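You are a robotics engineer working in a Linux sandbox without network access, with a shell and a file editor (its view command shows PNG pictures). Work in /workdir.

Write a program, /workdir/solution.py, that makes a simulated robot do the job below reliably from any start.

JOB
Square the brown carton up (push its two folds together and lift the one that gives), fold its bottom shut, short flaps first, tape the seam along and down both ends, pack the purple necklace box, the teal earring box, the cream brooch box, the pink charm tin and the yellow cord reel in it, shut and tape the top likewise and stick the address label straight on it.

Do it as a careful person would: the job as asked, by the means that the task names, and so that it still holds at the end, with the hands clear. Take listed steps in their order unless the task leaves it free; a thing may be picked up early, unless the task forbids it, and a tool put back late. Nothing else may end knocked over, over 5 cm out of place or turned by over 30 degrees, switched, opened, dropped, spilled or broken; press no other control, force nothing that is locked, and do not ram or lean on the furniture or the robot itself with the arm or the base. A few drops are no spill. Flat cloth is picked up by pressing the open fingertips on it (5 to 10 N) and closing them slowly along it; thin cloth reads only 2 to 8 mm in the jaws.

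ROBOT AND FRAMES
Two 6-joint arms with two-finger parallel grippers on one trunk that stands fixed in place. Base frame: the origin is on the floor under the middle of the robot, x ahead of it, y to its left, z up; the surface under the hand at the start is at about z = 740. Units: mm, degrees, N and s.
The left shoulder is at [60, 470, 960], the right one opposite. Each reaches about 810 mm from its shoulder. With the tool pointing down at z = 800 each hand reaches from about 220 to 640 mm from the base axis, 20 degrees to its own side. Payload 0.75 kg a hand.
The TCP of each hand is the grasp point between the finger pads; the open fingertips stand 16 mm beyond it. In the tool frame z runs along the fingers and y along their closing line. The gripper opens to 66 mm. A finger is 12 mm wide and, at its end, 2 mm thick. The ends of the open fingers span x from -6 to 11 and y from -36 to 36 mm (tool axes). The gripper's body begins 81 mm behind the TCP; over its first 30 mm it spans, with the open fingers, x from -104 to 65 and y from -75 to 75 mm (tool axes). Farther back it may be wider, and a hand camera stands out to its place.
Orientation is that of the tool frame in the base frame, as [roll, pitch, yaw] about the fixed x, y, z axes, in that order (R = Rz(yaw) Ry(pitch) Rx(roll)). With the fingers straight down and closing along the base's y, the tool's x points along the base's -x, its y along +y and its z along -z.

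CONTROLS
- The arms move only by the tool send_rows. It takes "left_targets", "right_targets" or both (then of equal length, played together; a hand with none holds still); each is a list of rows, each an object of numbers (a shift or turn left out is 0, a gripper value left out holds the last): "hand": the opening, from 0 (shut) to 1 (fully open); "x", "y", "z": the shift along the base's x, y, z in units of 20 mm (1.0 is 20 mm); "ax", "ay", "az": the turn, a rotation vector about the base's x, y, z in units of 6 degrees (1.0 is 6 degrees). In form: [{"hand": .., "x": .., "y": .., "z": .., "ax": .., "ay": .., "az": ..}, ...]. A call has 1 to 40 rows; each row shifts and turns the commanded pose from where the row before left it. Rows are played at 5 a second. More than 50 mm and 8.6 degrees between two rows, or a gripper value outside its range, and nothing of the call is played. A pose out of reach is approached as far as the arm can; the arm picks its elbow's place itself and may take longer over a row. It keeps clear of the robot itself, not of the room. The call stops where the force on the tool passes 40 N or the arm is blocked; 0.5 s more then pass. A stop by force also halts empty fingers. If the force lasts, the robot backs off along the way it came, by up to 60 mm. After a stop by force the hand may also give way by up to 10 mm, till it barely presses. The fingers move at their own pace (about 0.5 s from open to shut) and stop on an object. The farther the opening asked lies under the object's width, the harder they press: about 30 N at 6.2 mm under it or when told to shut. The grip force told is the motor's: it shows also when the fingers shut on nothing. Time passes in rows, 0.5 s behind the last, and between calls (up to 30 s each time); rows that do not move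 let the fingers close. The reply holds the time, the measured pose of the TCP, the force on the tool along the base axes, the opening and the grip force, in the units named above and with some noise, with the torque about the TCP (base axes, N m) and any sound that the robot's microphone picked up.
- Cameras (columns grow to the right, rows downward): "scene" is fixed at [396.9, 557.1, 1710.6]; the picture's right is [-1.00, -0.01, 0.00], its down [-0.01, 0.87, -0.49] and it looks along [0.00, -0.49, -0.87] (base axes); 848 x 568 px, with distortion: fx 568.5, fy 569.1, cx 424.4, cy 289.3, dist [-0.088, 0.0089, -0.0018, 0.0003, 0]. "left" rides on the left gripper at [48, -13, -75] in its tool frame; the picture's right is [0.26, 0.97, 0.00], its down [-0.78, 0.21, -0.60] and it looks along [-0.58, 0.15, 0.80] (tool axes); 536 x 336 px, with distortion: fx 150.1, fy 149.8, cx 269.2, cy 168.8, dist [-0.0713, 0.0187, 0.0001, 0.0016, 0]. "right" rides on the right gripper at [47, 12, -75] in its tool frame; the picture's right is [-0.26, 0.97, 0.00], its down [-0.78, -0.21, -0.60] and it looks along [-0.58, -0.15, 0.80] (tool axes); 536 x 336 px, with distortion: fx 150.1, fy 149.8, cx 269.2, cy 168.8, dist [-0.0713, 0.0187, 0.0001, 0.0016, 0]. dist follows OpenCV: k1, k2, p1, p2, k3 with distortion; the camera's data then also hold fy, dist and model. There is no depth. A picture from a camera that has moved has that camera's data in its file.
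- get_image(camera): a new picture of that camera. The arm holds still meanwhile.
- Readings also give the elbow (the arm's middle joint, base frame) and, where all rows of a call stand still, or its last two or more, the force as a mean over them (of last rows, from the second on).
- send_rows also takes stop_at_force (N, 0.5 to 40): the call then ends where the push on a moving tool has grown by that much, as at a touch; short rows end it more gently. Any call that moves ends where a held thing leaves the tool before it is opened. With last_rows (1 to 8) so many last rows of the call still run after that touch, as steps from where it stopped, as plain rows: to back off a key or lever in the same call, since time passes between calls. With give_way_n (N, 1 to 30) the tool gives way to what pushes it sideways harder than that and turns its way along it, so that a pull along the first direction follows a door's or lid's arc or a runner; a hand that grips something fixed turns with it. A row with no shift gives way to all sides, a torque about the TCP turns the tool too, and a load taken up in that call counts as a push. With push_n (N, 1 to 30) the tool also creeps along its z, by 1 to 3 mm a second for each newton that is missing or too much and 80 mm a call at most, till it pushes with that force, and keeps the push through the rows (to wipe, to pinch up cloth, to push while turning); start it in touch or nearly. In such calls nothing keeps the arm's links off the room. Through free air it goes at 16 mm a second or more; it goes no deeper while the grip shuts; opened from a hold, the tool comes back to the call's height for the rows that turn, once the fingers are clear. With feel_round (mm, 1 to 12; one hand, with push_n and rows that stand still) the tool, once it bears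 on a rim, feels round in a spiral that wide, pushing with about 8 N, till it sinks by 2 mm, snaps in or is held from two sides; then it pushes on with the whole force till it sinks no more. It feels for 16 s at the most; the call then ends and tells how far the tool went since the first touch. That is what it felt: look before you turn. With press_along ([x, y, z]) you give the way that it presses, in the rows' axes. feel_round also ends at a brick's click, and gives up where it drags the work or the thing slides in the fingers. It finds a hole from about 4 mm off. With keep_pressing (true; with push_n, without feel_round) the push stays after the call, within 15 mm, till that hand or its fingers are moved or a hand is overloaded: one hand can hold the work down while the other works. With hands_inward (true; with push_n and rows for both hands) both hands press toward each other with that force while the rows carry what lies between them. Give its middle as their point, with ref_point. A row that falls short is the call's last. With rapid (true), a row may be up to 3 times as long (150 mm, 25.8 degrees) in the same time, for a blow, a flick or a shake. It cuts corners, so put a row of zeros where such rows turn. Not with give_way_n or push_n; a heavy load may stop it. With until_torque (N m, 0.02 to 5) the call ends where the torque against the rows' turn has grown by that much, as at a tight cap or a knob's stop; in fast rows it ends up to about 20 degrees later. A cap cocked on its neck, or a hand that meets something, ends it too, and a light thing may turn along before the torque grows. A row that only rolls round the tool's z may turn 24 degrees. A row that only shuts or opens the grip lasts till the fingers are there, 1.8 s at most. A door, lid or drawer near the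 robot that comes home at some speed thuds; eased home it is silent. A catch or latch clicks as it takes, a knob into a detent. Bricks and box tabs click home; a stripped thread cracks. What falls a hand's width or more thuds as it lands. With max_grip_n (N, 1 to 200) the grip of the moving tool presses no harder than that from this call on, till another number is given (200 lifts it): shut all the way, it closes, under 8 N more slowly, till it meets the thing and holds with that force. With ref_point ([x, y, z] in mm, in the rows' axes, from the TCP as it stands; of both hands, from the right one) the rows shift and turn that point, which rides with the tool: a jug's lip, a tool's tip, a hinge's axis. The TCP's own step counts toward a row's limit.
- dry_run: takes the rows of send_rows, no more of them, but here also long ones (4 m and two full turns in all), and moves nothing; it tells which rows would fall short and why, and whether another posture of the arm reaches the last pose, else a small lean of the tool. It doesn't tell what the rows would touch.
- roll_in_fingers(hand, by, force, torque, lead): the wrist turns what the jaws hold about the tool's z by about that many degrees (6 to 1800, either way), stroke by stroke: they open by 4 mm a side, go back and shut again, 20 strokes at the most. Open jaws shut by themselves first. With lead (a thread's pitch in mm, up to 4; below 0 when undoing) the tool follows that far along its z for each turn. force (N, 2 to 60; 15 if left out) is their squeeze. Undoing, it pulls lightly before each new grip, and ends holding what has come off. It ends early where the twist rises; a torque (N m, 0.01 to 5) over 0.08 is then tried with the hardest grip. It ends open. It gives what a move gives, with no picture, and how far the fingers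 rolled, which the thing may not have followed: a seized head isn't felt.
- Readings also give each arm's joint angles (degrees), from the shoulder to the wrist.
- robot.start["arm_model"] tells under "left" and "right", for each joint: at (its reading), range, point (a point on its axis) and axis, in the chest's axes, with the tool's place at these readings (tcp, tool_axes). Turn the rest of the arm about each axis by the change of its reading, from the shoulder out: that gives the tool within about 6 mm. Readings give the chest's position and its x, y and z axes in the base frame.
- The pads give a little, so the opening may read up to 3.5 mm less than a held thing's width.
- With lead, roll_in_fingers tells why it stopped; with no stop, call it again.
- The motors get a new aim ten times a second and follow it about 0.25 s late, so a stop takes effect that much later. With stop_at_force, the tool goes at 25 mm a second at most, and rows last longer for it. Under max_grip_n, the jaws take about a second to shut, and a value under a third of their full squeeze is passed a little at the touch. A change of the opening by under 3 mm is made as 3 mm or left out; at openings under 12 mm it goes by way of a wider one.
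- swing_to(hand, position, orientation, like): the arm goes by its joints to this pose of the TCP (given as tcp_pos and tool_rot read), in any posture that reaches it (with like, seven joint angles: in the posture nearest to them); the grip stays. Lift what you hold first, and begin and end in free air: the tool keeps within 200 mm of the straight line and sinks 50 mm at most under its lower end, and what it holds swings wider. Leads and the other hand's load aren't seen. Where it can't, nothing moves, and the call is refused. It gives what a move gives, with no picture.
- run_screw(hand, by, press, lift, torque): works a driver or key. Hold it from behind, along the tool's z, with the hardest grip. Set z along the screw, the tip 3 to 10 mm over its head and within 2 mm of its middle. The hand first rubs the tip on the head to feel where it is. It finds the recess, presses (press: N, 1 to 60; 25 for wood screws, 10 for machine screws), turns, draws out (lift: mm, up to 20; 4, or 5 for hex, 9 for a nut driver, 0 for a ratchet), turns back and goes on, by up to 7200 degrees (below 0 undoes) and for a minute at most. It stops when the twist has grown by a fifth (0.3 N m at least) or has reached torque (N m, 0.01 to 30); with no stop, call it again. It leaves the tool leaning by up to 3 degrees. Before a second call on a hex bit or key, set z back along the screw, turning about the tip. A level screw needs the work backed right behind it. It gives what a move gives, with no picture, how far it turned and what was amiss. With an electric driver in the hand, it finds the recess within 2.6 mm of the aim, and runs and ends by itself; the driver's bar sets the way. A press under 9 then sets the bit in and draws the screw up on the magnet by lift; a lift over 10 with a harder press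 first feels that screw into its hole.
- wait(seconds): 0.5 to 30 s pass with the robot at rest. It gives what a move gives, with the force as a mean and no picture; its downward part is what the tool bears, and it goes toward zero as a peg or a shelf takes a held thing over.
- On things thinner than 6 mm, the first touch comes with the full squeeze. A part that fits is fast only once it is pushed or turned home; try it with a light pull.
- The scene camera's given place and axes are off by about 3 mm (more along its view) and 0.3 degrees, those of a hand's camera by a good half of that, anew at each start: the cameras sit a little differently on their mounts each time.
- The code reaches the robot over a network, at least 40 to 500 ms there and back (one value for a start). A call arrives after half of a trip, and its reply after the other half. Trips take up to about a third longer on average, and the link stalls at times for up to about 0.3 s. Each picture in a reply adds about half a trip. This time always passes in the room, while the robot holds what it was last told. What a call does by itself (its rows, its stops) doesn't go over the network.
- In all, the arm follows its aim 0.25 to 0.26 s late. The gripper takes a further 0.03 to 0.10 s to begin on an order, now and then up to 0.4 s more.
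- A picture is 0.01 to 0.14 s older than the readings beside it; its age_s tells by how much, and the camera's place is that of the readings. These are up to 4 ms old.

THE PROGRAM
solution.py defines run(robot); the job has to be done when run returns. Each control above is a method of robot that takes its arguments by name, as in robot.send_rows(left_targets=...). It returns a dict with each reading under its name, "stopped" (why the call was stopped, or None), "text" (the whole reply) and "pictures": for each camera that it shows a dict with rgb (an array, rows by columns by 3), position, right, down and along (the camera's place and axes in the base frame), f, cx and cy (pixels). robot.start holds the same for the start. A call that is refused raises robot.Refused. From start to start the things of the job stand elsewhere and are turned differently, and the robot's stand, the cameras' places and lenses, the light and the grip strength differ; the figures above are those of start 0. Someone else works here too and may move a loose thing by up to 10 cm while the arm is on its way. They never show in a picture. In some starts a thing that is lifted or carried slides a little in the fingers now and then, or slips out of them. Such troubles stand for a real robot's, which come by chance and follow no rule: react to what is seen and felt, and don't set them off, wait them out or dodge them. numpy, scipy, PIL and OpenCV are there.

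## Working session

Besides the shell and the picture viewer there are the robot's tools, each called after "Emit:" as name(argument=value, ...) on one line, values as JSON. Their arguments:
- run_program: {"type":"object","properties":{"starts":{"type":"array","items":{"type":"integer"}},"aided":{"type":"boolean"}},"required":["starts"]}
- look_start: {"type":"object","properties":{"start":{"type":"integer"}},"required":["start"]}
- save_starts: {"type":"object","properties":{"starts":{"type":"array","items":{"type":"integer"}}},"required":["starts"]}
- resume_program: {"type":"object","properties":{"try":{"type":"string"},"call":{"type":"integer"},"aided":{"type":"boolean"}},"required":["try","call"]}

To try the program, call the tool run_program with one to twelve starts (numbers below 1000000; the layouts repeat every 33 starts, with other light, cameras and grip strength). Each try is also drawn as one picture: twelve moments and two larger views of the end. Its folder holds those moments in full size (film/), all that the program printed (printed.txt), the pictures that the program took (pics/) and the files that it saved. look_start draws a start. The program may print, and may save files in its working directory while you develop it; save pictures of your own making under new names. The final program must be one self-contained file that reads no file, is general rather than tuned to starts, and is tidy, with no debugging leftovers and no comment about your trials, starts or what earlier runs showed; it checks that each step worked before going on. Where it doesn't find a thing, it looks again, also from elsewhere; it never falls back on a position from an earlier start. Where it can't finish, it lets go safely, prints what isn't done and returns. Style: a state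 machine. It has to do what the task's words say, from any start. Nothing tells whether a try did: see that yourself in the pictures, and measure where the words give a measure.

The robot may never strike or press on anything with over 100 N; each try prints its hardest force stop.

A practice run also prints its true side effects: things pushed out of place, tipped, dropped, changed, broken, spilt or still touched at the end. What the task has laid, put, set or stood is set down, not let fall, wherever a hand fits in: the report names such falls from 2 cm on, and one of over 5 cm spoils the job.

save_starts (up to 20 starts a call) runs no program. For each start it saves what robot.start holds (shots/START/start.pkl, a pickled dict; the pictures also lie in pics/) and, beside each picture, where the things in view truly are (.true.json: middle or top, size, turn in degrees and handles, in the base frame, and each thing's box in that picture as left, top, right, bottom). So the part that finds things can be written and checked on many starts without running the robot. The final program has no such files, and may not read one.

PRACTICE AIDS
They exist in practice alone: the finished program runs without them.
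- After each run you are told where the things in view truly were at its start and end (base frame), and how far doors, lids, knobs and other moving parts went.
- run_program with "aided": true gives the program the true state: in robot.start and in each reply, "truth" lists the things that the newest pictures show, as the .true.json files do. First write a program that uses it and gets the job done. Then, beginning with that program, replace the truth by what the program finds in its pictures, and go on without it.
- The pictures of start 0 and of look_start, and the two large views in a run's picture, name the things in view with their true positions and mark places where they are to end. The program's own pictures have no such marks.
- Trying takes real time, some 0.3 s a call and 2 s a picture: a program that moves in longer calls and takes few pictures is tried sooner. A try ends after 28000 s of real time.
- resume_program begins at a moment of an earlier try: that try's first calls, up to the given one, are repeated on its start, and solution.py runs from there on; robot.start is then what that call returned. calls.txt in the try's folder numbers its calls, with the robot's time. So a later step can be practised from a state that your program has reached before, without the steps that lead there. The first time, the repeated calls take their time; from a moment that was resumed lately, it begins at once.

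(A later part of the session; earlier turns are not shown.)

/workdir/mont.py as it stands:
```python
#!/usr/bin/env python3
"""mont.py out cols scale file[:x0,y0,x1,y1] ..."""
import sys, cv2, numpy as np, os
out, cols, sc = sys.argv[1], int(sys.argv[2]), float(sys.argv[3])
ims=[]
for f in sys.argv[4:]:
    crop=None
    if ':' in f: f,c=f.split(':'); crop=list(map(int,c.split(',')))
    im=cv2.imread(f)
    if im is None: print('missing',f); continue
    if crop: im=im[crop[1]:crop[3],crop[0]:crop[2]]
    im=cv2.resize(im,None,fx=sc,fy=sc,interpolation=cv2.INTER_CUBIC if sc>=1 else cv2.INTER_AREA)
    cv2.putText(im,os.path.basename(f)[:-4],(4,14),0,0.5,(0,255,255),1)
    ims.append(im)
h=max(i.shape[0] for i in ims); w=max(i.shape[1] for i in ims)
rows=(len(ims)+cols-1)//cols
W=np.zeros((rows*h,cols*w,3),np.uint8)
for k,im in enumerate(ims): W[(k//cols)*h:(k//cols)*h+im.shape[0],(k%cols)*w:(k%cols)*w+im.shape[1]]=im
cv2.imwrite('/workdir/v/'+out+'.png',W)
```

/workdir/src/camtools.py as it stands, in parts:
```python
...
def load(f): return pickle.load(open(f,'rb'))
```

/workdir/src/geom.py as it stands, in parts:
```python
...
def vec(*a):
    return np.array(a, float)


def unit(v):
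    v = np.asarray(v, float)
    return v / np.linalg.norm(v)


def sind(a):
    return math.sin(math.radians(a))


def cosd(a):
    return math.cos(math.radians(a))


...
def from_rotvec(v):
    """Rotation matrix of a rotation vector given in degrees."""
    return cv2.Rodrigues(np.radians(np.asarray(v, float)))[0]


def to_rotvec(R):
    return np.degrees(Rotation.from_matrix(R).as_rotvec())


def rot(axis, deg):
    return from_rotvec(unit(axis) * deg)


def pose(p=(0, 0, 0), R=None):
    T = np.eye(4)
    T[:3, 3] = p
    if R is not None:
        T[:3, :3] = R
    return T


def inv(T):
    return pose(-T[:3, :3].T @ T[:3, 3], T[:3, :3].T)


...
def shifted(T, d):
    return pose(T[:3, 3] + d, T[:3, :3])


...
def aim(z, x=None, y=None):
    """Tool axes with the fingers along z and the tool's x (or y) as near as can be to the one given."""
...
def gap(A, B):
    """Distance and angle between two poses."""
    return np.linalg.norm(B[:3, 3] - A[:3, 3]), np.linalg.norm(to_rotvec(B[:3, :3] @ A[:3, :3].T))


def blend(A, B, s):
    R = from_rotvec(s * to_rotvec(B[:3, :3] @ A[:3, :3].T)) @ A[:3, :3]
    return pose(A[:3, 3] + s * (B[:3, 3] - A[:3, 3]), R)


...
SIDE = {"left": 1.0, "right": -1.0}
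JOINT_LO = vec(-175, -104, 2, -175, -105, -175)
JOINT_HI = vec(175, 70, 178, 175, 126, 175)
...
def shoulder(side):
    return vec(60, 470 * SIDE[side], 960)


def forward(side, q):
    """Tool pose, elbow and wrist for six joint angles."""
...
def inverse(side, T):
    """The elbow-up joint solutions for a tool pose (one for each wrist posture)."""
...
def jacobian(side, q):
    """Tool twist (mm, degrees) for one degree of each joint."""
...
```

```bash
cd /workdir/src; cat > arms.py <<'EOF'
from geom import *

# ---------------------------------------------------------------- arms

FRICTION = vec(0.15, 0.42, 0.05, 0.15, 0.22, 0.2)      # degrees by which a moving joint trails its aim
LOAD_FRICTION = vec(0, 0.09, 0.13, 0, 0, 0)            # and per N m of its load
SAG = vec(0, 0.16, 0.12, 0.45, 0.3, 0)                 # degrees per N m of gravity
OPEN = 66.0


class Trouble(Exception):
    """A step did not work."""


def gravity(side, q):
    """Rough torque (N m) that the arm's own weight puts on each joint."""
    T, elbow, wrist = forward(side, q)
    axes = jacobian(side, q)[3:].T
    s = shoulder(side)
    masses = [((s + elbow) / 2, 0.8, 1), ((elbow + wrist) / 2, 0.9, 2), (wrist + T[:3, 2] * 90 - T[:3, 0] * 15, 0.9, 5)]
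    return np.array([sum(axes[j] @ np.cross((c - p) / 1000, -9.81 * m * Z) for c, m, last in masses if j <= last)
                     for j, p in enumerate([s, s, elbow, wrist, wrist, wrist])])


class Arm:
    """One arm: turns true poses of the tool into commands, and its readings into true poses."""

    def __init__(self, side, reply):
        self.side = side
        self.offsets = np.zeros(6)
        self.mount = np.eye(4)
        self.read(reply)
        self.opening = OPEN
        self.drift = np.zeros(6)
        self.command = forward(side, self.q - SAG * gravity(side, self.q))[0]
        self.aimed = self.q.copy()

    def read(self, reply):
        s = self.side
        self.raw = pose(reply[s + "_tcp_pos"], Rotation.from_euler("xyz", reply[s + "_tool_rot"], degrees=True).as_matrix())
        self.q = np.delete(np.array(reply[s + "_joint angles"], float), 2)
        self.force = np.array(reply.get(s + "_mean force", reply[s + "_force"]), float)
        self.torque = np.array(reply[s + "_torque"], float)
        self.jaws = reply[s + "_finger_gap"]
        self.squeeze = reply[s + "_gripper_force"]

    def true(self, q):
        return forward(self.side, q + self.offsets)[0] @ self.mount

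    @property
    def at(self):
        """Where the tool truly is."""
        return self.true(self.q) @ inv(forward(self.side, self.q)[0]) @ self.raw

    @property
    def goal(self):
        """Where the tool was last sent."""
        return self.true(self.aimed)

    def solve(self, T, near=None):
        """Joint readings that put the tool at a true pose; None if it is out of reach."""
        near = self.aimed if near is None else near
        found = [q - self.offsets for q in inverse(self.side, T @ inv(self.mount))]
        if not found:
            return None
        q = min(found, key=lambda q: np.abs(q - near).sum())
        return q if np.all(q > JOINT_LO + [1, 1, 12, 1, 1, 1]) and np.all(q < JOINT_HI - 1.5) else None

    def plan(self, joints, lag=1.0):
        """Commands for a run of joint readings, with friction and sag allowed for."""
        out, last, drift = [], self.aimed, self.drift
        for q in joints:
            drift = np.clip(drift + (q - last) / 0.2, -1, 1)
            g = gravity(self.side, q)
            out.append((forward(self.side, q + lag * drift * (FRICTION + LOAD_FRICTION * np.abs(g)) - SAG * g)[0], q, drift))
            last = q
        return out

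    def halted(self):
        """After a stop the command is the measured pose."""
        self.command = self.raw.copy()
        self.aimed = self.q.copy()
        self.drift = np.zeros(6)


class Hands:
    """Moves one or both arms along true poses."""

    def __init__(self, robot):
        self.robot = robot
        self.reply = robot.start
        self.arm = {side: Arm(side, robot.start) for side in SIDE}

    def call(self, name, **arguments):
        reply = getattr(self.robot, name)(**arguments)
        if "t" in reply:
            self.reply = reply
            for arm in self.arm.values():
                arm.read(reply)
        return reply

    def play(self, joints, jaws, lag=1.0, **options):
        """Plays runs of joint readings. Gives the reason if the robot stopped."""
        plans = {s: self.arm[s].plan(run, lag) for s, run in joints.items()}
        steps = {s: [] for s in plans}
        last = {s: self.arm[s].command for s in plans}
        for i in range(len(next(iter(plans.values())))):
            n = max(max(d / 48, a / 8.4) for d, a in (gap(last[s], plans[s][i][0]) for s in plans))
            n = max(1, math.ceil(n))
            for s in plans:
                steps[s] += [(blend(last[s], plans[s][i][0], (k + 1) / n),) + plans[s][i][1:] for k in range(n)]
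                last[s] = plans[s][i][0]
        for s, opening in jaws.items():
            self.arm[s].opening = opening
        count = len(next(iter(steps.values())))
        size = math.ceil(count / math.ceil(count / 40))
        for i in range(0, count, size):
            rows = {}
            for s in steps:
                poses = [self.arm[s].command] + [step[0] for step in steps[s][i:i + size]]
                rows[s + "_targets"] = [self.row(A, B, jaws.get(s)) for A, B in zip(poses, poses[1:])]
            reply = self.call("send_rows", **rows, **options)
            for s in steps:
                arm = self.arm[s]
                if reply["stopped"]:
                    arm.halted()
                else:
                    arm.command, arm.aimed, arm.drift = steps[s][i:i + size][-1]
            if reply["stopped"]:
                return reply["stopped"]
        return None

    @staticmethod
    def row(A, B, opening):
        shift = (B[:3, 3] - A[:3, 3]) / 20
        turn = to_rotvec(B[:3, :3] @ A[:3, :3].T) / 6
        row = dict(zip(("x", "y", "z", "ax", "ay", "az"), (round(float(v), 5) for v in (*shift, *turn))))
        if opening is not None:
            row["hand"] = float(np.clip(opening / OPEN, 0, 1))
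        return row

    def move(self, left=None, right=None, step=25.0, turn=7.0, jaws=None, rest=1, **options):
        """Takes the tools straight through true poses, at so many mm and degrees a row."""
        jaws = jaws or {}
        ways = {s: w if isinstance(w, list) else [w] for s, w in (("left", left), ("right", right)) if w is not None}
        here = {s: self.arm[s].goal for s in {*ways, *jaws}}
        joints = {s: [self.arm[s].aimed] for s in here}
        for i in range(max([len(w) for w in ways.values()], default=0)):
            there = {s: ways[s][min(i, len(ways[s]) - 1)] if s in ways else here[s] for s in here}
            n = max(1, math.ceil(max(max(d / step, a / turn) for d, a in (gap(here[s], there[s]) for s in here)) - 1e-6))
            for s in here:
                for k in range(n):
                    T = blend(here[s], there[s], (k + 1) / n)
                    q = self.arm[s].solve(T, joints[s][-1])
                    if q is None:
                        raise Trouble(f"the {s} hand cannot reach {np.round(T[:3, 3])}")
                    joints[s].append(q)
            here = there
        return self.play({s: run[1:] + run[-1:] * rest for s, run in joints.items()}, jaws, **options)

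    def grip(self, left=None, right=None, rest=3, **options):
        jaws = {s: v for s, v in (("left", left), ("right", right)) if v is not None}
        return self.move(jaws=jaws, rest=rest, **options)
EOF
cat > dev.py <<'EOF'
"""Development helpers: resumable state, truth, printing."""
import pickle, os, time, json, sys
from arms import *
from vision0 import *
np.set_printoptions(precision=1, suppress=True, linewidth=200)
CAL = {0: dict(left=([-0.5,-0.4,0.4,2.0,-0.6,0.8],[-2.2,-0.4,-5.3,-0.6,-0.3,-2.2]), right=([-1.1,0,0.1,3.2,-1.2,0.5],[3.7,1.9,-3,-0.3,-0.8,1.2]))}
def key(r):
    return '/workdir/states/%s_%s_%s.pkl' % (r['t'], '_'.join(map(str, r['left_tcp_pos'])), '_'.join(map(str, r['right_tcp_pos'])))
class Bot(Hands):
    def __init__(s, robot):
        super().__init__(robot); s.mem = {}; s.n = 0; s.truth = {}
        if robot.start['t'] > 0:
            st = pickle.load(open(key(robot.start), 'rb')); s.arm = st['arm']; s.mem = st['mem']; s.n = st['n']
        else:
            for h, (o, m) in CAL[0].items():
                s.arm[h].offsets = np.array(o, float); s.arm[h].mount = pose(m[:3], from_rotvec(m[3:]))
        s.L = s.arm['left']; s.R = s.arm['right']
    def call(s, name, **kw):
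        s.n += 1
        return super().call(name, **kw)
    def play(s, *a, **kw):
        r = super().play(*a, **kw)
        if r: print('STOP', r[:110])
        pickle.dump(dict(arm=s.arm, mem=s.mem, n=s.n), open(key(s.reply), 'wb'))
        s.last = s.n
        return r
    def pic(s, cam, name=None):
        r = s.call('get_image', camera=cam); p = r['pictures'][cam]
        s.truth = {t['name']: t for t in r.get('truth', [])}
        if name:
            cv2.imwrite(name + '.png', p['rgb'][..., ::-1])
            pickle.dump(dict(pic=p, truth=r.get('truth'), r={k: v for k, v in s.reply.items() if k != 'pictures'}, arm=s.arm), open(name + '.pkl', 'wb'))
        return p
    def show(s, tag='', hands='lr'):
        out = f'[{s.n}] {tag}'
        for h in SIDE:
            if h[0] not in hands: continue
            a = s.arm[h]; T = a.at; G = a.goal
            f = lambda v: ','.join('%.0f' % x for x in v)
            out += f' | {h[0].upper()} p={f(T[:3,3])} e={f(T[:3,3]-G[:3,3])} r={f(to_rotvec(T[:3,:3]@G[:3,:3].T))} F={f(a.force)} j={a.jaws:.0f}'
        print(out)
        snd = [l for l in s.reply['text'].split('\n') if not l.startswith(('left_', 'right_', 'chest', 't:', 'stops so', 'stopped')) and 'allow a turn' not in l]
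        if snd: print('   ', snd)
    def look(s, name=None, cams=('scene',), things=()):
        for c in cams: s.pic(c, name and name + '_' + c[0])
        out = []
        for k, t in s.truth.items():
            if k == 'brown carton': out.insert(0, f"body {np.int32(t['centre'])} yaw {t['yaw']} tilt {t['tilt']}")
            elif 'carton' in k and 'now' in t:
                out.append(''.join(w[0] for w in k[13:].split()[:2]) + f"={t['now']:.0f}")
            elif any(n in k for n in things): out.append(str({a: b for a, b in t.items() if a not in ('size',)}))
        print('   ', name, ' '.join(out))
def tip(p, R): return pose(p - 16 * R[:, 2], R)
EOF
cat > ../exp/e5.py <<'EOF'
import sys; sys.path.insert(0,'/workdir/src')
from dev import *
def run(robot):
    b=Bot(robot)
    c=vec(484,89,740); A=rot(Z,93)@X; H=np.cross(A,Z)
    def hand(sign,phi): # points along sign*A and down
        z=sign*A*cosd(phi)-Z*sind(phi); return aim(z,x=-sign*A-Z)
    RL=hand(-1,75); RR=hand(1,70)
    pl=c+A*124; pr=c-A*278
    b.move(left=tip(pl+Z*80,RL),right=tip(pr+Z*80,RR)); b.show()
    b.move(left=tip(pl+Z*15,RL),right=tip(pr+Z*15,RR),step=20); b.show()
    for z in (5,0,-5):
        b.move(left=tip(pl+Z*z,RL),right=tip(pr+Z*z,RR),step=3,rest=2); b.show(z)
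    b.move(left=tip(pl+Z*1,RL),right=tip(pr+Z*1,RR),step=3,rest=2); b.show()
    for d in (8,16,24,32):
        b.move(right=tip(pr+Z*1+A*d,RR),left=tip(pl+Z*1-A*d/8,RL),step=3,rest=2); b.show(d)
    b.look('a',('left','right','scene'))
    hinge=c-A*110+Z*2
    for a0,a1 in ((0,15),(15,30),(30,45)):
        b.move(right=[tip(hinge+(136+a/8)*(-A*cosd(a)+Z*sind(a)),RR) for a in np.linspace(a0,a1,5)[1:]],step=6); b.show(); b.look(f's_{a1}')
EOF
cp ../exp/e5.py ../solution.py
```

```text
(no output)
```

Emit:
run_program(starts=[0], aided=true)

```text
start 0: the program ran to its end; ended at 31 s after 19 calls; force stops 1, the hardest at 40 N; side effects: none; picture: runs/009_start0/film.png
truly, at the start (base frame, mm): brown carton middle [484.0, 89.0, 742.0], turned -87.0 degrees; purple necklace box middle [355.0, 327.0, 765.0], turned 92.0 degrees; teal earring box middle [459.0, 288.0, 767.0], turned 92.0 degrees; cream brooch box middle [451.0, 381.0, 766.0], turned 92.0 degrees; pink charm tin middle [558.0, 296.0, 768.0], turned 95.0 degrees; yellow cord reel middle [551.0, 390.0, 769.0], turned 95.0 degrees; address label middle [405.0, -452.0, 815.0], turned -93.0 degrees; brown carton back bottom flap middle [402.0, -65.0, 751.0], turned to 0.0 degrees (shut 90.0, open 0.0); brown carton back wall middle [491.0, -61.0, 751.0], turned to 178.0 degrees (shut 90.0, open 0.0); brown carton front bottom flap middle [396.0, 85.0, 742.0], turned to 0.0 degrees (shut 90.0, open 0.0); brown carton left bottom flap middle [398.0, 120.0, 748.0], turned to 0.0 degrees (shut 90.0, open 0.0); brown carton back top flap middle [580.0, -57.0, 751.0], turned to 0.0 degrees (shut 90.0, open 0.0); brown carton left wall middle [483.0, 124.0, 748.0], turned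 to 2.0 degrees (shut 90.0, open 0.0); red tape gun middle [450.0, -293.0, 769.0], turned -3.0 degrees; grey project board middle [460.0, 336.0, 745.0], turned 95.0 degrees; brown carton front top flap middle [573.0, 92.0, 742.0], turned to 0.0 degrees (shut 90.0, open 0.0)
truly, at the end (base frame, mm): brown carton middle [486.0, 93.0, 742.0], turned -88.0 degrees; purple necklace box middle [355.0, 327.0, 765.0], turned 92.0 degrees; brown carton inside top [441.0, 91.0, 818.0], turned -88.0 degrees; teal earring box middle [459.0, 288.0, 767.0], turned 92.0 degrees; cream brooch box middle [451.0, 381.0, 766.0], turned 92.0 degrees; pink charm tin middle [558.0, 296.0, 768.0], turned 95.0 degrees; yellow cord reel middle [551.0, 390.0, 769.0], turned 95.0 degrees; address label middle [405.0, -452.0, 815.0], turned -93.0 degrees; brown carton left wall middle [484.0, 128.0, 748.0], turned to 2.0 degrees (shut 90.0, open 0.0); brown carton left top flap middle [569.0, 131.0, 748.0], turned to 0.0 degrees (shut 90.0, open 0.0); grey project board middle [460.0, 336.0, 745.0], turned 95.0 degrees; brown carton left bottom flap middle [400.0, 125.0, 748.0], turned to 0.0 degrees (shut 90.0, open 0.0); brown carton right wall middle [492.0, -92.0, 744.0], turned to 2.0 degrees (shut 90.0, open 0.0); brown carton back wall middle [491.0, -57.0, 751.0], turned to 178.0 degrees (shut 90.0, open 0.0); brown carton front top flap middle [574.0, 96.0, 742.0], turned to 0.0 degrees (shut 90.0, open 0.0); brown carton right top flap middle [577.0, -89.0, 744.0], turned to -0.0 degrees (shut 90.0, open 0.0)
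truly, parts that move: brown carton back bottom flap turns from 90 (shut) to 0 (open) degrees: 0 at the start, 0 to 0 on the way, 0 at the end; brown carton back wall turns from 90 (shut) to 0 (open) degrees: 178 at the start, 178 to 178 on the way, 178 at the end; brown carton front bottom flap turns from 90 (shut) to 0 (open) degrees: 0 at the start, 0 to 0 on the way, 0 at the end; brown carton left bottom flap turns from 90 (shut) to 0 (open) degrees: 0 at the start, 0 to 0 on the way, 0 at the end; brown carton back top flap turns from 90 (shut) to 0 (open) degrees: 0 at the start, 0 to 0 on the way, 0 at the end; brown carton left wall turns from 90 (shut) to 0 (open) degrees: 2 at the start, 2 to 2 on the way, 2 at the end; brown carton front top flap turns from 90 (shut) to 0 (open) degrees: 0 at the start, 0 to 0 on the way, 0 at the end; brown carton left top flap turns from 90 (shut) to 0 (open) degrees: 0 at the start, 0 to 0 on the way, 0 at the end
[1]  | L p=478,217,833 e=0,0,-2 r=0,-0,0 F=-12,4,2 j=66 | R p=500,-195,834 e=1,-0,-1 r=-0,-0,-0 F=-15,-7,1 j=66
[2]  | L p=477,219,768 e=-0,2,-2 r=1,-0,0 F=4,-1,5 j=66 | R p=497,-196,766 e=-2,-2,-4 r=-0,-0,-0 F=2,2,5 j=66
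[3] 5 | L p=478,219,765 e=1,2,4 r=0,-0,1 F=-4,3,17 j=64 | R p=496,-197,758 e=-3,-3,-2 r=-0,0,-0 F=-8,-5,10 j=66
[4] 0 | L p=479,219,765 e=1,2,9 r=0,-0,1 F=-10,7,24 j=64 | R p=496,-197,758 e=-2,-3,3 r=-0,0,-0 F=-22,-14,18 j=66
STOP stopped in row 4 (right hand): the force on the tool passed its limit at 40 N (the readings are from after the
[5] -5 | L p=478,219,765 e=-0,-0,0 r=-0,-0,-0 F=-18,12,30 j=65 | R p=496,-197,758 e=-0,0,1 r=0,-0,-0 F=-26,-15,25 j=66
[6]  | L p=483,215,765 e=6,-2,9 r=-1,-1,0 F=-14,8,8 j=66 | R p=504,-192,763 e=5,2,7 r=1,-1,0 F=-9,-5,2 j=66
[7] 8 | L p=484,214,766 e=7,-1,9 r=-1,-1,-0 F=-16,9,7 j=66 | R p=505,-182,768 e=7,4,11 r=1,-2,0 F=-13,-7,3 j=66
[8] 16 | L p=485,213,766 e=8,-2,9 r=-1,-2,-0 F=-13,8,5 j=66 | R p=505,-175,767 e=7,3,11 r=1,-2,0 F=-14,-8,4 j=66
[9] 24 | L p=485,213,766 e=8,-1,9 r=-1,-2,-0 F=-11,8,6 j=66 | R p=506,-167,767 e=8,3,11 r=1,-2,0 F=-15,-9,4 j=66
[10] 32 | L p=485,213,766 e=8,-0,9 r=-1,-2,-0 F=-12,8,7 j=66 | R p=506,-159,768 e=9,3,12 r=1,-2,0 F=-15,-9,4 j=66
    a body [485  93 744] yaw -88.0 tilt 1 rw=2 lw=2 bw=178 rt=-0 rb=-0 lt=0 lb=0
[14]  | L p=485,213,766 e=8,-0,9 r=-1,-2,-0 F=-12,9,6 j=66 | R p=504,-156,803 e=7,4,10 r=1,-2,0 F=1,-0,-8 j=66
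    s_15 body [486  93 742] yaw -88.0 tilt 0 rw=2 lw=2 bw=178 rt=-0 lt=0 lb=0 rb=-0
[16]  | L p=485,213,766 e=8,-0,9 r=-1,-2,-0 F=-11,8,7 j=66 | R p=504,-144,837 e=7,3,10 r=1,-2,0 F=0,-0,-8 j=66
    s_30 body [486  93 742] yaw -88.0 tilt 0 lw=2 rw=2 lt=0 bw=178 lb=0 rt=-0 rb=-0
[18]  | L p=485,213,766 e=8,-0,9 r=-1,-2,-0 F=-12,8,6 j=66 | R p=502,-122,871 e=7,5,13 r=1,-2,0 F=-2,-2,-6 j=66
    s_45 body [486  93 742] yaw -88.0 tilt 0 lw=2 lt=0 lb=0 rw=2 bw=178 ft=0 rt=-0
```

```bash
cd /workdir; sed -i "s/print('STOP', r\[:110\])/print('STOP', r[:300])/" src/dev.py; cat > exp/e6.py <<'EOF'
import sys; sys.path.insert(0,'/workdir/src')
from dev import *
def run(robot):
    b=Bot(robot)
    D=aim(-Z,x=-X)
    p=vec(300,-130,740); pl=vec(300,130,740)
    b.move(right=tip(p+Z*30,D),left=tip(pl+Z*30,D)); b.show()
    b.move(right=tip(p-Z*20,D),step=3,stop_at_force=6); b.show('touch','r')
    b.move(left=tip(pl-Z*20,D),step=3,stop_at_force=10); b.show('touch','l')
    b.move(right=tip(p+Z*30,D),left=tip(pl+Z*30,D)); b.show('up')
    b.move(right=tip(p+Z*10,D),left=tip(pl+Z*10,D),step=5); b.show('down')
    b.move(right=tip(p+Z*10,D),rest=8,push_n=6); b.show('push6','r')
    b.move(right=tip(p+Z*10+X*20,D),step=4,push_n=6); b.show('push6 slide','r')
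    b.move(right=tip(p+Z*10,D),step=4,push_n=3); b.show('push3 slide','r')
    b.move(right=tip(p+Z*60,D)); b.show('up','r')
    b.move(left=tip(pl+Z*10,D),rest=8,push_n=8,keep_pressing=True); b.show('keep','l')
    b.move(right=tip(p+Z*40,D)); b.show('other')
    b.move(left=tip(pl+Z*60,D)); b.show('up','l')
    for h in SIDE:
        a=b.arm[h]; T=a.true(a.q)@pose([0,0,-40]); q=a.solve(T); C=forward(h,q)[0]
        r=b.call('swing_to',hand=h,position=list(C[:3,3]),orientation=list(Rotation.from_matrix(C[:3,:3]).as_euler('xyz',degrees=True)))
        a.command=C; a.aimed=q; b.show('swing',h[0]); print(r['stopped'])
        b.move(**{h:T@pose([0,0,20])}); b.show('dn',h[0]);b.move(**{h:T}); b.show('up',h[0])
EOF
cp exp/e6.py solution.py
```

```text
(no output)
```

Emit:
run_program(starts=[0], aided=true)

```text
start 0: the program ran to its end; ended at 34 s after 18 calls; force stops 0; side effects: none; picture: runs/010_start0/film.png
truly, at the start (base frame, mm): brown carton middle [484.0, 89.0, 742.0], turned -87.0 degrees; purple necklace box middle [355.0, 327.0, 765.0], turned 92.0 degrees; teal earring box middle [459.0, 288.0, 767.0], turned 92.0 degrees; cream brooch box middle [451.0, 381.0, 766.0], turned 92.0 degrees; pink charm tin middle [558.0, 296.0, 768.0], turned 95.0 degrees; yellow cord reel middle [551.0, 390.0, 769.0], turned 95.0 degrees; address label middle [405.0, -452.0, 815.0], turned -93.0 degrees; brown carton back bottom flap middle [402.0, -65.0, 751.0], turned to 0.0 degrees (shut 90.0, open 0.0); brown carton back wall middle [491.0, -61.0, 751.0], turned to 178.0 degrees (shut 90.0, open 0.0); brown carton front bottom flap middle [396.0, 85.0, 742.0], turned to 0.0 degrees (shut 90.0, open 0.0); brown carton left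 bottom flap middle [398.0, 120.0, 748.0], turned to 0.0 degrees (shut 90.0, open 0.0); brown carton back top flap middle [580.0, -57.0, 751.0], turned to 0.0 degrees (shut 90.0, open 0.0); brown carton left wall middle [483.0, 124.0, 748.0], turned to 2.0 degrees (shut 90.0, open 0.0); red tape gun middle [450.0, -293.0, 769.0], turned -3.0 degrees; grey project board middle [460.0, 336.0, 745.0], turned 95.0 degrees; brown carton front top flap middle [573.0, 92.0, 742.0], turned to 0.0 degrees (shut 90.0, open 0.0)
truly, at the end (base frame, mm): brown carton middle [484.0, 89.0, 742.0], turned -87.0 degrees; purple necklace box middle [355.0, 327.0, 765.0], turned 92.0 degrees; brown carton inside top [440.0, 87.0, 818.0], turned -87.0 degrees; teal earring box middle [459.0, 288.0, 767.0], turned 92.0 degrees; cream brooch box middle [451.0, 381.0, 766.0], turned 92.0 degrees; pink charm tin middle [558.0, 296.0, 768.0], turned 95.0 degrees; yellow cord reel middle [551.0, 390.0, 769.0], turned 95.0 degrees; address label middle [405.0, -452.0, 815.0], turned -93.0 degrees; brown carton right bottom flap middle [408.0, -100.0, 744.0], turned to -0.0 degrees (shut 90.0, open 0.0); brown carton back bottom flap middle [402.0, -65.0, 751.0], turned to 0.0 degrees (shut 90.0, open 0.0); brown carton left bottom flap middle [398.0, 120.0, 748.0], turned to 0.0 degrees (shut 90.0, open 0.0); brown carton front bottom flap middle [396.0, 85.0, 742.0], turned to 0.0 degrees (shut 90.0, open 0.0); brown carton left wall middle [483.0, 124.0, 748.0], turned to 2.0 degrees (shut 90.0, open 0.0); brown carton back wall middle [491.0, -61.0, 751.0], turned to 178.0 degrees (shut 90.0, open 0.0); red tape gun middle [450.0, -293.0, 769.0], turned -3.0 degrees; grey project board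 middle [460.0, 336.0, 745.0], turned 95.0 degrees
truly, parts that move: brown carton back bottom flap turns from 90 (shut) to 0 (open) degrees: 0 at the start, 0 to 0 on the way, 0 at the end; brown carton back wall turns from 90 (shut) to 0 (open) degrees: 178 at the start, 178 to 178 on the way, 178 at the end; brown carton front bottom flap turns from 90 (shut) to 0 (open) degrees: 0 at the start, 0 to 0 on the way, 0 at the end; brown carton left bottom flap turns from 90 (shut) to 0 (open) degrees: 0 at the start, 0 to 0 on the way, 0 at the end; brown carton back top flap turns from 90 (shut) to 0 (open) degrees: 0 at the start, 0 to 0 on the way, 0 at the end; brown carton left wall turns from 90 (shut) to 0 (open) degrees: 2 at the start, 2 to 2 on the way, 2 at the end; brown carton front top flap turns from 90 (shut) to 0 (open) degrees: 0 at the start, 0 to 0 on the way, 0 at the end; brown carton left top flap turns from 90 (shut) to 0 (open) degrees: 0 at the start, 0 to 0 on the way, 0 at the end
[1]  | L p=299,130,784 e=-1,0,-2 r=0,0,0 F=-7,9,4 j=66 | R p=299,-130,783 e=-1,-0,-3 r=-0,0,0 F=2,1,5 j=66
STOP stopped in row 12 (right hand): the force on the tool changed by as much as was asked; the commanded pose now lies on the row's line, as far along as the tool got
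[2] touch | R p=298,-131,757 e=-0,-0,1 r=-0,0,-0 F=0,1,2 j=66
STOP stopped in row 11 (left hand): the force on the tool changed by as much as was asked; the commanded pose now lies on the row's line, as far along as the tool got
[3] touch | L p=300,129,763 e=-0,1,0 r=-0,-0,0 F=-1,-1,1 j=66
[4] up | L p=301,128,791 e=1,-2,5 r=-0,-0,-0 F=-1,-1,-8 j=66 | R p=303,-125,792 e=3,5,6 r=1,-1,-0 F=-1,-0,-9 j=66
[5] down | L p=304,127,773 e=4,-3,7 r=-1,-1,-0 F=1,-2,5 j=66 | R p=305,-124,774 e=5,6,8 r=1,-1,-0 F=2,3,6 j=66
[6] push6 | R p=305,-124,758 e=5,6,-8 r=1,-1,-0 F=-1,0,10 j=66
[7] push6 slide | R p=318,-124,757 e=-2,6,-9 r=1,-1,-0 F=-14,-9,9 j=66
[8] push3 slide | R p=316,-125,758 e=16,5,-8 r=2,-2,0 F=15,8,5 j=66
[9] up | R p=303,-127,795 e=3,3,-21 r=1,-1,-0 F=1,-1,-9 j=66
[10] keep | L p=303,127,764 e=3,-3,-2 r=-1,-1,-0 F=-0,-0,11 j=66
[11] other | L p=303,127,764 e=3,-3,-2 r=-1,-1,-0 F=0,-1,14 j=66 | R p=305,-126,776 e=5,4,-20 r=1,-1,-0 F=1,1,5 j=66
[12] up | L p=305,126,811 e=5,-4,-5 r=-1,-1,-0 F=-2,2,-9 j=66
[13] swing | L p=300,133,831 e=-5,7,-19 r=2,1,-0 F=-2,1,-8 j=66
None
[14] dn | L p=304,127,829 e=-1,1,-2 r=1,0,-0 F=-3,5,3 j=66
[15] up | L p=306,126,852 e=1,-1,1 r=-0,-0,-0 F=-2,0,-8 j=66
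[16] swing | R p=298,-134,795 e=-6,-7,-19 r=-2,2,0 F=0,2,-8 j=66
None
[17] dn | R p=304,-127,794 e=-1,-0,-1 r=-0,-0,-0 F=1,-1,5 j=66
[18] up | R p=305,-125,816 e=0,2,1 r=-0,-0,-0 F=4,6,-6 j=66
```

```bash
cd /workdir/src; cat > ../exp/a9.py <<'EOF'
import sys; sys.path.insert(0,'/workdir/src')
from camtools import *
from arms import *
from scipy.optimize import least_squares
np.set_printoptions(precision=2, suppress=True, linewidth=200)
def tcp(r,h): return pose(r[h+'_tcp_pos'],Rotation.from_euler('xyz',r[h+'_tool_rot'],degrees=True).as_matrix())
for st in (0,29):
    log=load(f'/workdir/runs/008_start{st}/log.pkl')
    for h in SIDE:
        rows=[]
        for i,d in enumerate(log):
            if d['tag'] not in('small','still'): continue
            r=d['r']; qc=inverse(h,d['cmd'][h])[0]; qm=inverse(h,tcp(r,h))[0]
            J=jacobian(h,qm); T,e,w=forward(h,qm)
            Jp=np.degrees(J[:3])/1000; Jw=Jp+np.cross(J[3:].T,(w-T[:3,3])/1000).T
            rows.append((qc-qm,gravity(h,qm),np.linalg.inv(J),d['cmd'][h][:3,:3],Jp,Jw,J[3:],np.array(r[h+'_mean force']),np.array(r[h+'_torque'])))
        for mode in ('pinv','wrist3','tcp3'):
            def f(p):
                out=[]
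                for e,g,Ji,R,Jp,Jw,Jr,F,M in rows:
                    tau=-p[6:12]*(e+Ji@np.r_[p[:3],R@p[3:6]]+p[12:18]*g)
                    Fp={'pinv':lambda:np.linalg.pinv(Jp.T)@tau,'wrist3':lambda:np.linalg.solve(Jw[:,:3].T,tau[:3]),'tcp3':lambda:np.linalg.solve(Jp[:,:3].T,tau[:3])}[mode]()
                    out.append(np.r_[Fp-F,10*(np.linalg.solve(Jr[:,3:].T,tau[3:])-M)])
                return np.r_[np.ravel(out),p[:6]*0.02]
            s=least_squares(f,np.r_[0,0,8,0,0,0,4,5,5,1,1,1,SAG],loss='soft_l1'); r=s.fun[:len(rows)*6].reshape(-1,6)
            print(st,h,mode,'init',s.x[:6],'Kp',s.x[6:12],'sag',s.x[13:17],'res',r.std(0))
EOF
python3 ../exp/a9.py
```

```text
0 left pinv init [ 2.21 -1.94  5.23  0.4  -0.68 -2.03] Kp [ 0.81  1.62  7.93  0.09  0.32 -0.01] sag [-0.04  0.28 -1.16 -1.41] res [3.56 3.43 2.78 1.49 1.66 1.76]
0 left wrist3 init [ 0.41 -0.98  6.84  0.49 -0.67  0.53] Kp [-0.15  1.87  3.59  0.09  0.38  0.05] sag [ 0.1   0.21 -1.99 -1.1 ] res [2.95 2.07 1.86 1.48 1.58 1.65]
0 left tcp3 init [ 2.62 -1.59  4.93  0.48 -0.73  0.3 ] Kp [1.06 1.15 4.5  0.08 0.39 0.02] sag [-0.1   0.25 -1.2  -0.89] res [3.41 3.23 3.78 1.5  1.75 1.7 ]
0 right pinv init [ 5.51  3.16 15.31 -1.45 -1.68  3.35] Kp [3.51 1.18 7.08 0.04 0.42 0.  ] sag [0.03 0.39 1.32 0.52] res [4.94 3.19 1.88 1.85 1.57 1.7 ]
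0 right wrist3 init [ 2.4   0.05 12.28 -1.09 -1.31 -8.91] Kp [ 1.23  2.19  2.5   0.04  0.61 -0.  ] sag [ 0.12  0.16  0.77 -0.12] res [2.78 1.41 1.43 1.6  1.79 1.59]
0 right tcp3 init [ 4.63  2.37 14.35 -1.2  -1.62 -0.44] Kp [ 2.74  0.71  4.11  0.08  0.43 -0.05] sag [-0.05  0.32  1.39 -0.05] res [4.71 3.46 2.46 1.87 1.74 1.55]
29 left pinv init [ 2.96 -2.21  5.83  0.45 -0.99 -5.21] Kp [ 0.58  1.88  8.05  0.17  0.38 -0.  ] sag [-0.02  0.26  0.16 -0.97] res [5.55 4.19 2.98 1.78 1.77 1.43]
29 left wrist3 init [ 1.1  -2.04  7.51  0.66 -1.14 -0.1 ] Kp [ 0.12  2.25  3.53  0.26  0.62 -0.05] sag [0.11 0.18 0.57 0.  ] res [3.84 2.58 1.72 1.69 1.71 1.43]
29 left tcp3 init [ 2.99 -3.11  4.3   0.5  -0.9  -4.94] Kp [0.67 1.56 4.11 0.14 0.28 0.  ] sag [-0.06  0.25  0.33 -1.4 ] res [5.19 3.71 3.96 1.89 1.76 1.45]
29 right pinv init [ 2.49  1.35 10.75 -1.19 -1.1  -0.32] Kp [ 2.04  0.97  9.95  0.22  0.77 -0.07] sag [0.02 0.21 1.   0.51] res [4.68 3.68 1.89 1.51 1.48 1.34]
29 right wrist3 init [ 1.23 -0.14  9.1  -1.07 -0.73 -0.69] Kp [ 1.57  2.18  3.38  0.25  0.95 -0.04] sag [0.08 0.14 0.36 0.01] res [3.56 2.   1.64 1.33 1.69 1.36]
29 right tcp3 init [ 2.15  0.74 10.18 -1.09 -0.97 -0.37] Kp [ 1.26  0.39  6.18  0.25  0.8  -0.07] sag [-0.21  0.2   0.77  0.23] res [4.42 3.86 2.62 1.47 1.56 1.37]
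```

```bash
cd /workdir; python3 - <<'EOF'
import re
s=open('src/arms.py').read()
s=s.replace('''    def halted(self):
        """After a stop the command is the measured pose."""
        self.command = self.raw.copy()
        self.aimed = self.q.copy()
        self.drift = np.zeros(6)
''','''    def halted(self, way, reason):
        """A touch leaves the command on its way, as far as the tool got; other stops make it the measured pose."""
        if "measured one" in reason:
            self.command = self.raw.copy()
        else:
            fine = [blend(A, B, s) for A, B in zip(way, way[1:]) for s in np.linspace(0, 1, 8)]
            lead = way[0][:3, 3] - forward(self.side, self.aimed)[0][:3, 3]
            ahead = unit(way[-1][:3, 3] - way[0][:3, 3] + 1e-9)
            here = shifted(self.raw, lead - ahead * (lead @ ahead))
            self.command = min(fine, key=lambda T: np.dot(gap(T, here), (1, 0.5)))
        self.aimed = self.q.copy()
        self.lost = True

    def resync(self):
        """In free air, what the tool is off its aim tells how far the robot's command has strayed."""
        aimed = forward(self.side, self.aimed)[0]
        self.command = pose(self.command[:3, 3] + self.raw[:3, 3] - aimed[:3, 3],
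                            self.command[:3, :3] @ aimed[:3, :3].T @ self.raw[:3, :3])
        self.aimed = self.q.copy()
        self.lost = False
''')
s=s.replace("        self.aimed = self.q.copy()\n\n    def read","        self.aimed = self.q.copy()\n        self.lost = False\n\n    def read")
s=s.replace('''            rows = {}
            for s in steps:
                poses = [self.arm[s].command] + [step[0] for step in steps[s][i:i + size]]
                rows[s + "_targets"] = [self.row(A, B, jaws.get(s)) for A, B in zip(poses, poses[1:])]
''','''            ways = {s: [self.arm[s].command] + [step[0] for step in steps[s][i:i + size]] for s in steps}
            rows = {s + "_targets": [self.row(A, B, jaws.get(s)) for A, B in zip(w, w[1:])] for s, w in ways.items()}
''')
s=s.replace("                    arm.halted()\n","                    arm.halted(ways[s], reply[\"stopped\"])\n")
s=s.replace('''                    arm.command, arm.aimed, arm.drift = steps[s][i:i + size][-1]
''','''                    arm.command, arm.aimed, arm.drift = steps[s][i:i + size][-1]
                    arm.lost |= "push_n" in options or "give_way_n" in options
''')
s+='''
    def free(self, left=None, right=None, within=2.5, **options):
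        """A move through free air that ends on the pose."""
        ways = {s: w if isinstance(w, list) else [w] for s, w in (("left", left), ("right", right)) if w is not None}
        for attempt in range(3):
            stopped = self.move(**ways, **options)
            if stopped:
                return stopped
            ways = {s: w[-1:] for s, w in ways.items() if gap(self.arm[s].at, w[-1])[0] > within or self.arm[s].lost}
            if not ways or attempt == 2:
                return None
            for s in ways:
                self.arm[s].resync()
'''
open('src/arms.py','w').write(s)
s=open('src/dev.py').read()
s=s.replace("[-2.2,-0.4,-5.3,-0.6,-0.3,-2.2]","[-2.2,-0.4,1.5,-0.6,-0.3,-2.2]").replace("[3.7,1.9,-3,","[3.7,1.9,-1.5,").replace("r[:300]","r[:90]")
open('src/dev.py','w').write(s)
EOF
cat > exp/e5.py <<'EOF'
import sys; sys.path.insert(0,'/workdir/src')
from dev import *
def run(robot):
    b=Bot(robot)
    c=vec(484,89,740); A=rot(Z,93)@X; H=np.cross(A,Z)
    def hand(sign,phi): # points along sign*A and down
        z=sign*A*cosd(phi)-Z*sind(phi); return aim(z,x=-sign*A-Z)
    RL=hand(-1,75); RR=hand(1,70)
    pl=c+A*126; pr=c-A*278
    b.move(left=tip(pl+Z*80,RL),right=tip(pr+Z*80,RR))
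    b.move(left=tip(pl+Z*15,RL),right=tip(pr+Z*15,RR),step=20); b.show()
    b.move(left=tip(pl+Z*2,RL),right=tip(pr+Z*2,RR),step=3,rest=2); b.show()
    for d in (10,20,26):
        b.move(right=tip(pr+Z*2+A*d,RR),left=tip(pl+Z*2-A*d/6,RL),step=3,rest=2); b.show(d)
    b.look('a',('left','right','scene'))
    hinge=c-A*110+Z*2
    for a0,a1 in ((0,8),(8,15),(15,30),(30,45)):
        b.move(right=[tip(hinge+(142+a/8)*(-A*cosd(a)+Z*sind(a)),RR) for a in np.linspace(a0,a1,5)[1:]],step=6); b.show(); b.look(f's_{a1}')
EOF
cp exp/e5.py solution.py
```

```text
(no output)
```

Emit:
run_program(starts=[0], aided=true)

```text
start 0: the program ran to its end; ended at 26 s after 17 calls; force stops 0; side effects: none; picture: runs/011_start0/film.png
truly, at the start (base frame, mm): brown carton middle [484.0, 89.0, 742.0], turned -87.0 degrees; purple necklace box middle [355.0, 327.0, 765.0], turned 92.0 degrees; teal earring box middle [459.0, 288.0, 767.0], turned 92.0 degrees; cream brooch box middle [451.0, 381.0, 766.0], turned 92.0 degrees; pink charm tin middle [558.0, 296.0, 768.0], turned 95.0 degrees; yellow cord reel middle [551.0, 390.0, 769.0], turned 95.0 degrees; address label middle [405.0, -452.0, 815.0], turned -93.0 degrees; brown carton back bottom flap middle [402.0, -65.0, 751.0], turned to 0.0 degrees (shut 90.0, open 0.0); brown carton back wall middle [491.0, -61.0, 751.0], turned to 178.0 degrees (shut 90.0, open 0.0); brown carton front bottom flap middle [396.0, 85.0, 742.0], turned to 0.0 degrees (shut 90.0, open 0.0); brown carton left bottom flap middle [398.0, 120.0, 748.0], turned to 0.0 degrees (shut 90.0, open 0.0); brown carton back top flap middle [580.0, -57.0, 751.0], turned to 0.0 degrees (shut 90.0, open 0.0); brown carton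 left wall middle [483.0, 124.0, 748.0], turned to 2.0 degrees (shut 90.0, open 0.0); red tape gun middle [450.0, -293.0, 769.0], turned -3.0 degrees; grey project board middle [460.0, 336.0, 745.0], turned 95.0 degrees; brown carton front top flap middle [573.0, 92.0, 742.0], turned to 0.0 degrees (shut 90.0, open 0.0)
truly, at the end (base frame, mm): brown carton middle [483.0, 102.0, 742.0], turned -87.0 degrees; purple necklace box middle [355.0, 327.0, 765.0], turned 92.0 degrees; brown carton inside top [439.0, 100.0, 819.0], turned -87.0 degrees; teal earring box middle [459.0, 288.0, 767.0], turned 92.0 degrees; cream brooch box middle [451.0, 381.0, 766.0], turned 92.0 degrees; pink charm tin middle [558.0, 296.0, 768.0], turned 95.0 degrees; yellow cord reel middle [551.0, 390.0, 769.0], turned 95.0 degrees; address label middle [405.0, -452.0, 815.0], turned -93.0 degrees; brown carton left wall middle [482.0, 137.0, 748.0], turned to 2.0 degrees (shut 90.0, open 0.0); grey project board middle [460.0, 336.0, 745.0], turned 95.0 degrees; brown carton left top flap middle [566.0, 141.0, 748.0], turned to 0.0 degrees (shut 90.0, open 0.0); brown carton left bottom flap middle [397.0, 133.0, 748.0], turned to 0.0 degrees (shut 90.0, open 0.0); brown carton right wall middle [491.0, -83.0, 744.0], turned to 2.0 degrees (shut 90.0, open 0.0); brown carton back wall middle [490.0, -48.0, 751.0], turned to 178.0 degrees (shut 90.0, open 0.0); brown carton right top flap middle [576.0, -79.0, 744.0], turned to -0.1 degrees (shut 90.0, open 0.0); brown carton right bottom flap middle [406.0, -87.0, 744.0], turned to -0.1 degrees (shut 90.0, open 0.0)
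truly, parts that move: brown carton back bottom flap turns from 90 (shut) to 0 (open) degrees: 0 at the start, 0 to 0 on the way, 0 at the end; brown carton back wall turns from 90 (shut) to 0 (open) degrees: 178 at the start, 178 to 178 on the way, 178 at the end; brown carton front bottom flap turns from 90 (shut) to 0 (open) degrees: 0 at the start, 0 to 0 on the way, 0 at the end; brown carton left bottom flap turns from 90 (shut) to 0 (open) degrees: 0 at the start, 0 to 0 on the way, 0 at the end; brown carton back top flap turns from 90 (shut) to 0 (open) degrees: 0 at the start, 0 to 0 on the way, 0 at the end; brown carton left wall turns from 90 (shut) to 0 (open) degrees: 2 at the start, 2 to 2 on the way, 2 at the end; brown carton front top flap turns from 90 (shut) to 0 (open) degrees: 0 at the start, 0 to 0 on the way, 0 at the end; brown carton left top flap turns from 90 (shut) to 0 (open) degrees: 0 at the start, 0 to 0 on the way, 0 at the end
[2]  | L p=476,220,768 e=-1,2,-2 r=0,-0,0 F=4,-1,5 j=66 | R p=497,-196,766 e=-2,-2,-4 r=-0,-0,-0 F=-1,0,5 j=66
[3]  | L p=477,221,758 e=-1,2,1 r=0,-0,1 F=-4,3,11 j=65 | R p=496,-197,757 e=-2,-3,-0 r=-1,0,-0 F=-17,-10,13 j=66
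[4] 10 | L p=477,221,758 e=-1,3,1 r=0,0,1 F=-19,11,12 j=65 | R p=501,-190,757 e=3,-6,-0 r=-0,-0,-0 F=-14,-13,10 j=66
[5] 20 | L p=479,219,758 e=2,4,1 r=0,0,1 F=-15,11,10 j=65 | R p=502,-182,757 e=4,-8,-0 r=-1,-1,-0 F=-12,-13,9 j=66
[6] 26 | L p=480,219,758 e=2,4,1 r=0,0,1 F=-15,11,10 j=66 | R p=501,-172,757 e=3,-4,-0 r=-0,-1,-0 F=-14,-11,6 j=66
    a body [484  99 742] yaw -87.0 tilt 0 rw=2 lw=2 bw=178 rt=-0 rb=-0 lt=0 lb=0
[10]  | L p=480,219,759 e=2,4,1 r=0,0,1 F=-14,11,10 j=66 | R p=498,-168,774 e=1,-1,-3 r=-0,-0,-0 F=0,0,-9 j=66
    s_8 body [483 102 742] yaw -87.0 tilt 0 lw=2 rw=2 bw=178 lt=0 rt=-0 lb=0 rb=-0
[12]  | L p=480,219,759 e=2,4,1 r=0,0,1 F=-14,11,10 j=66 | R p=497,-165,792 e=-0,-0,-3 r=-0,-0,-0 F=0,0,-9 j=66
    s_15 body [483 102 742] yaw -87.0 tilt 0 lw=2 rw=2 lt=0 bw=178 lb=0 rt=-0 rb=-0
[14]  | L p=480,219,759 e=2,4,1 r=0,0,1 F=-14,11,10 j=66 | R p=497,-153,827 e=0,-1,-3 r=-0,-0,-0 F=0,0,-8 j=66
    s_30 body [483 102 742] yaw -87.0 tilt 0 lw=2 rw=2 lt=0 lb=0 bw=178 rt=-0 rb=-0
[16]  | L p=480,219,759 e=2,4,1 r=0,0,1 F=-15,10,10 j=66 | R p=496,-131,857 e=0,-0,-5 r=-0,-0,0 F=0,-1,-8 j=66
    s_45 body [483 102 742] yaw -87.0 tilt 0 lw=2 lt=0 lb=0 rw=2 bw=178 rt=-0 rb=-0
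```

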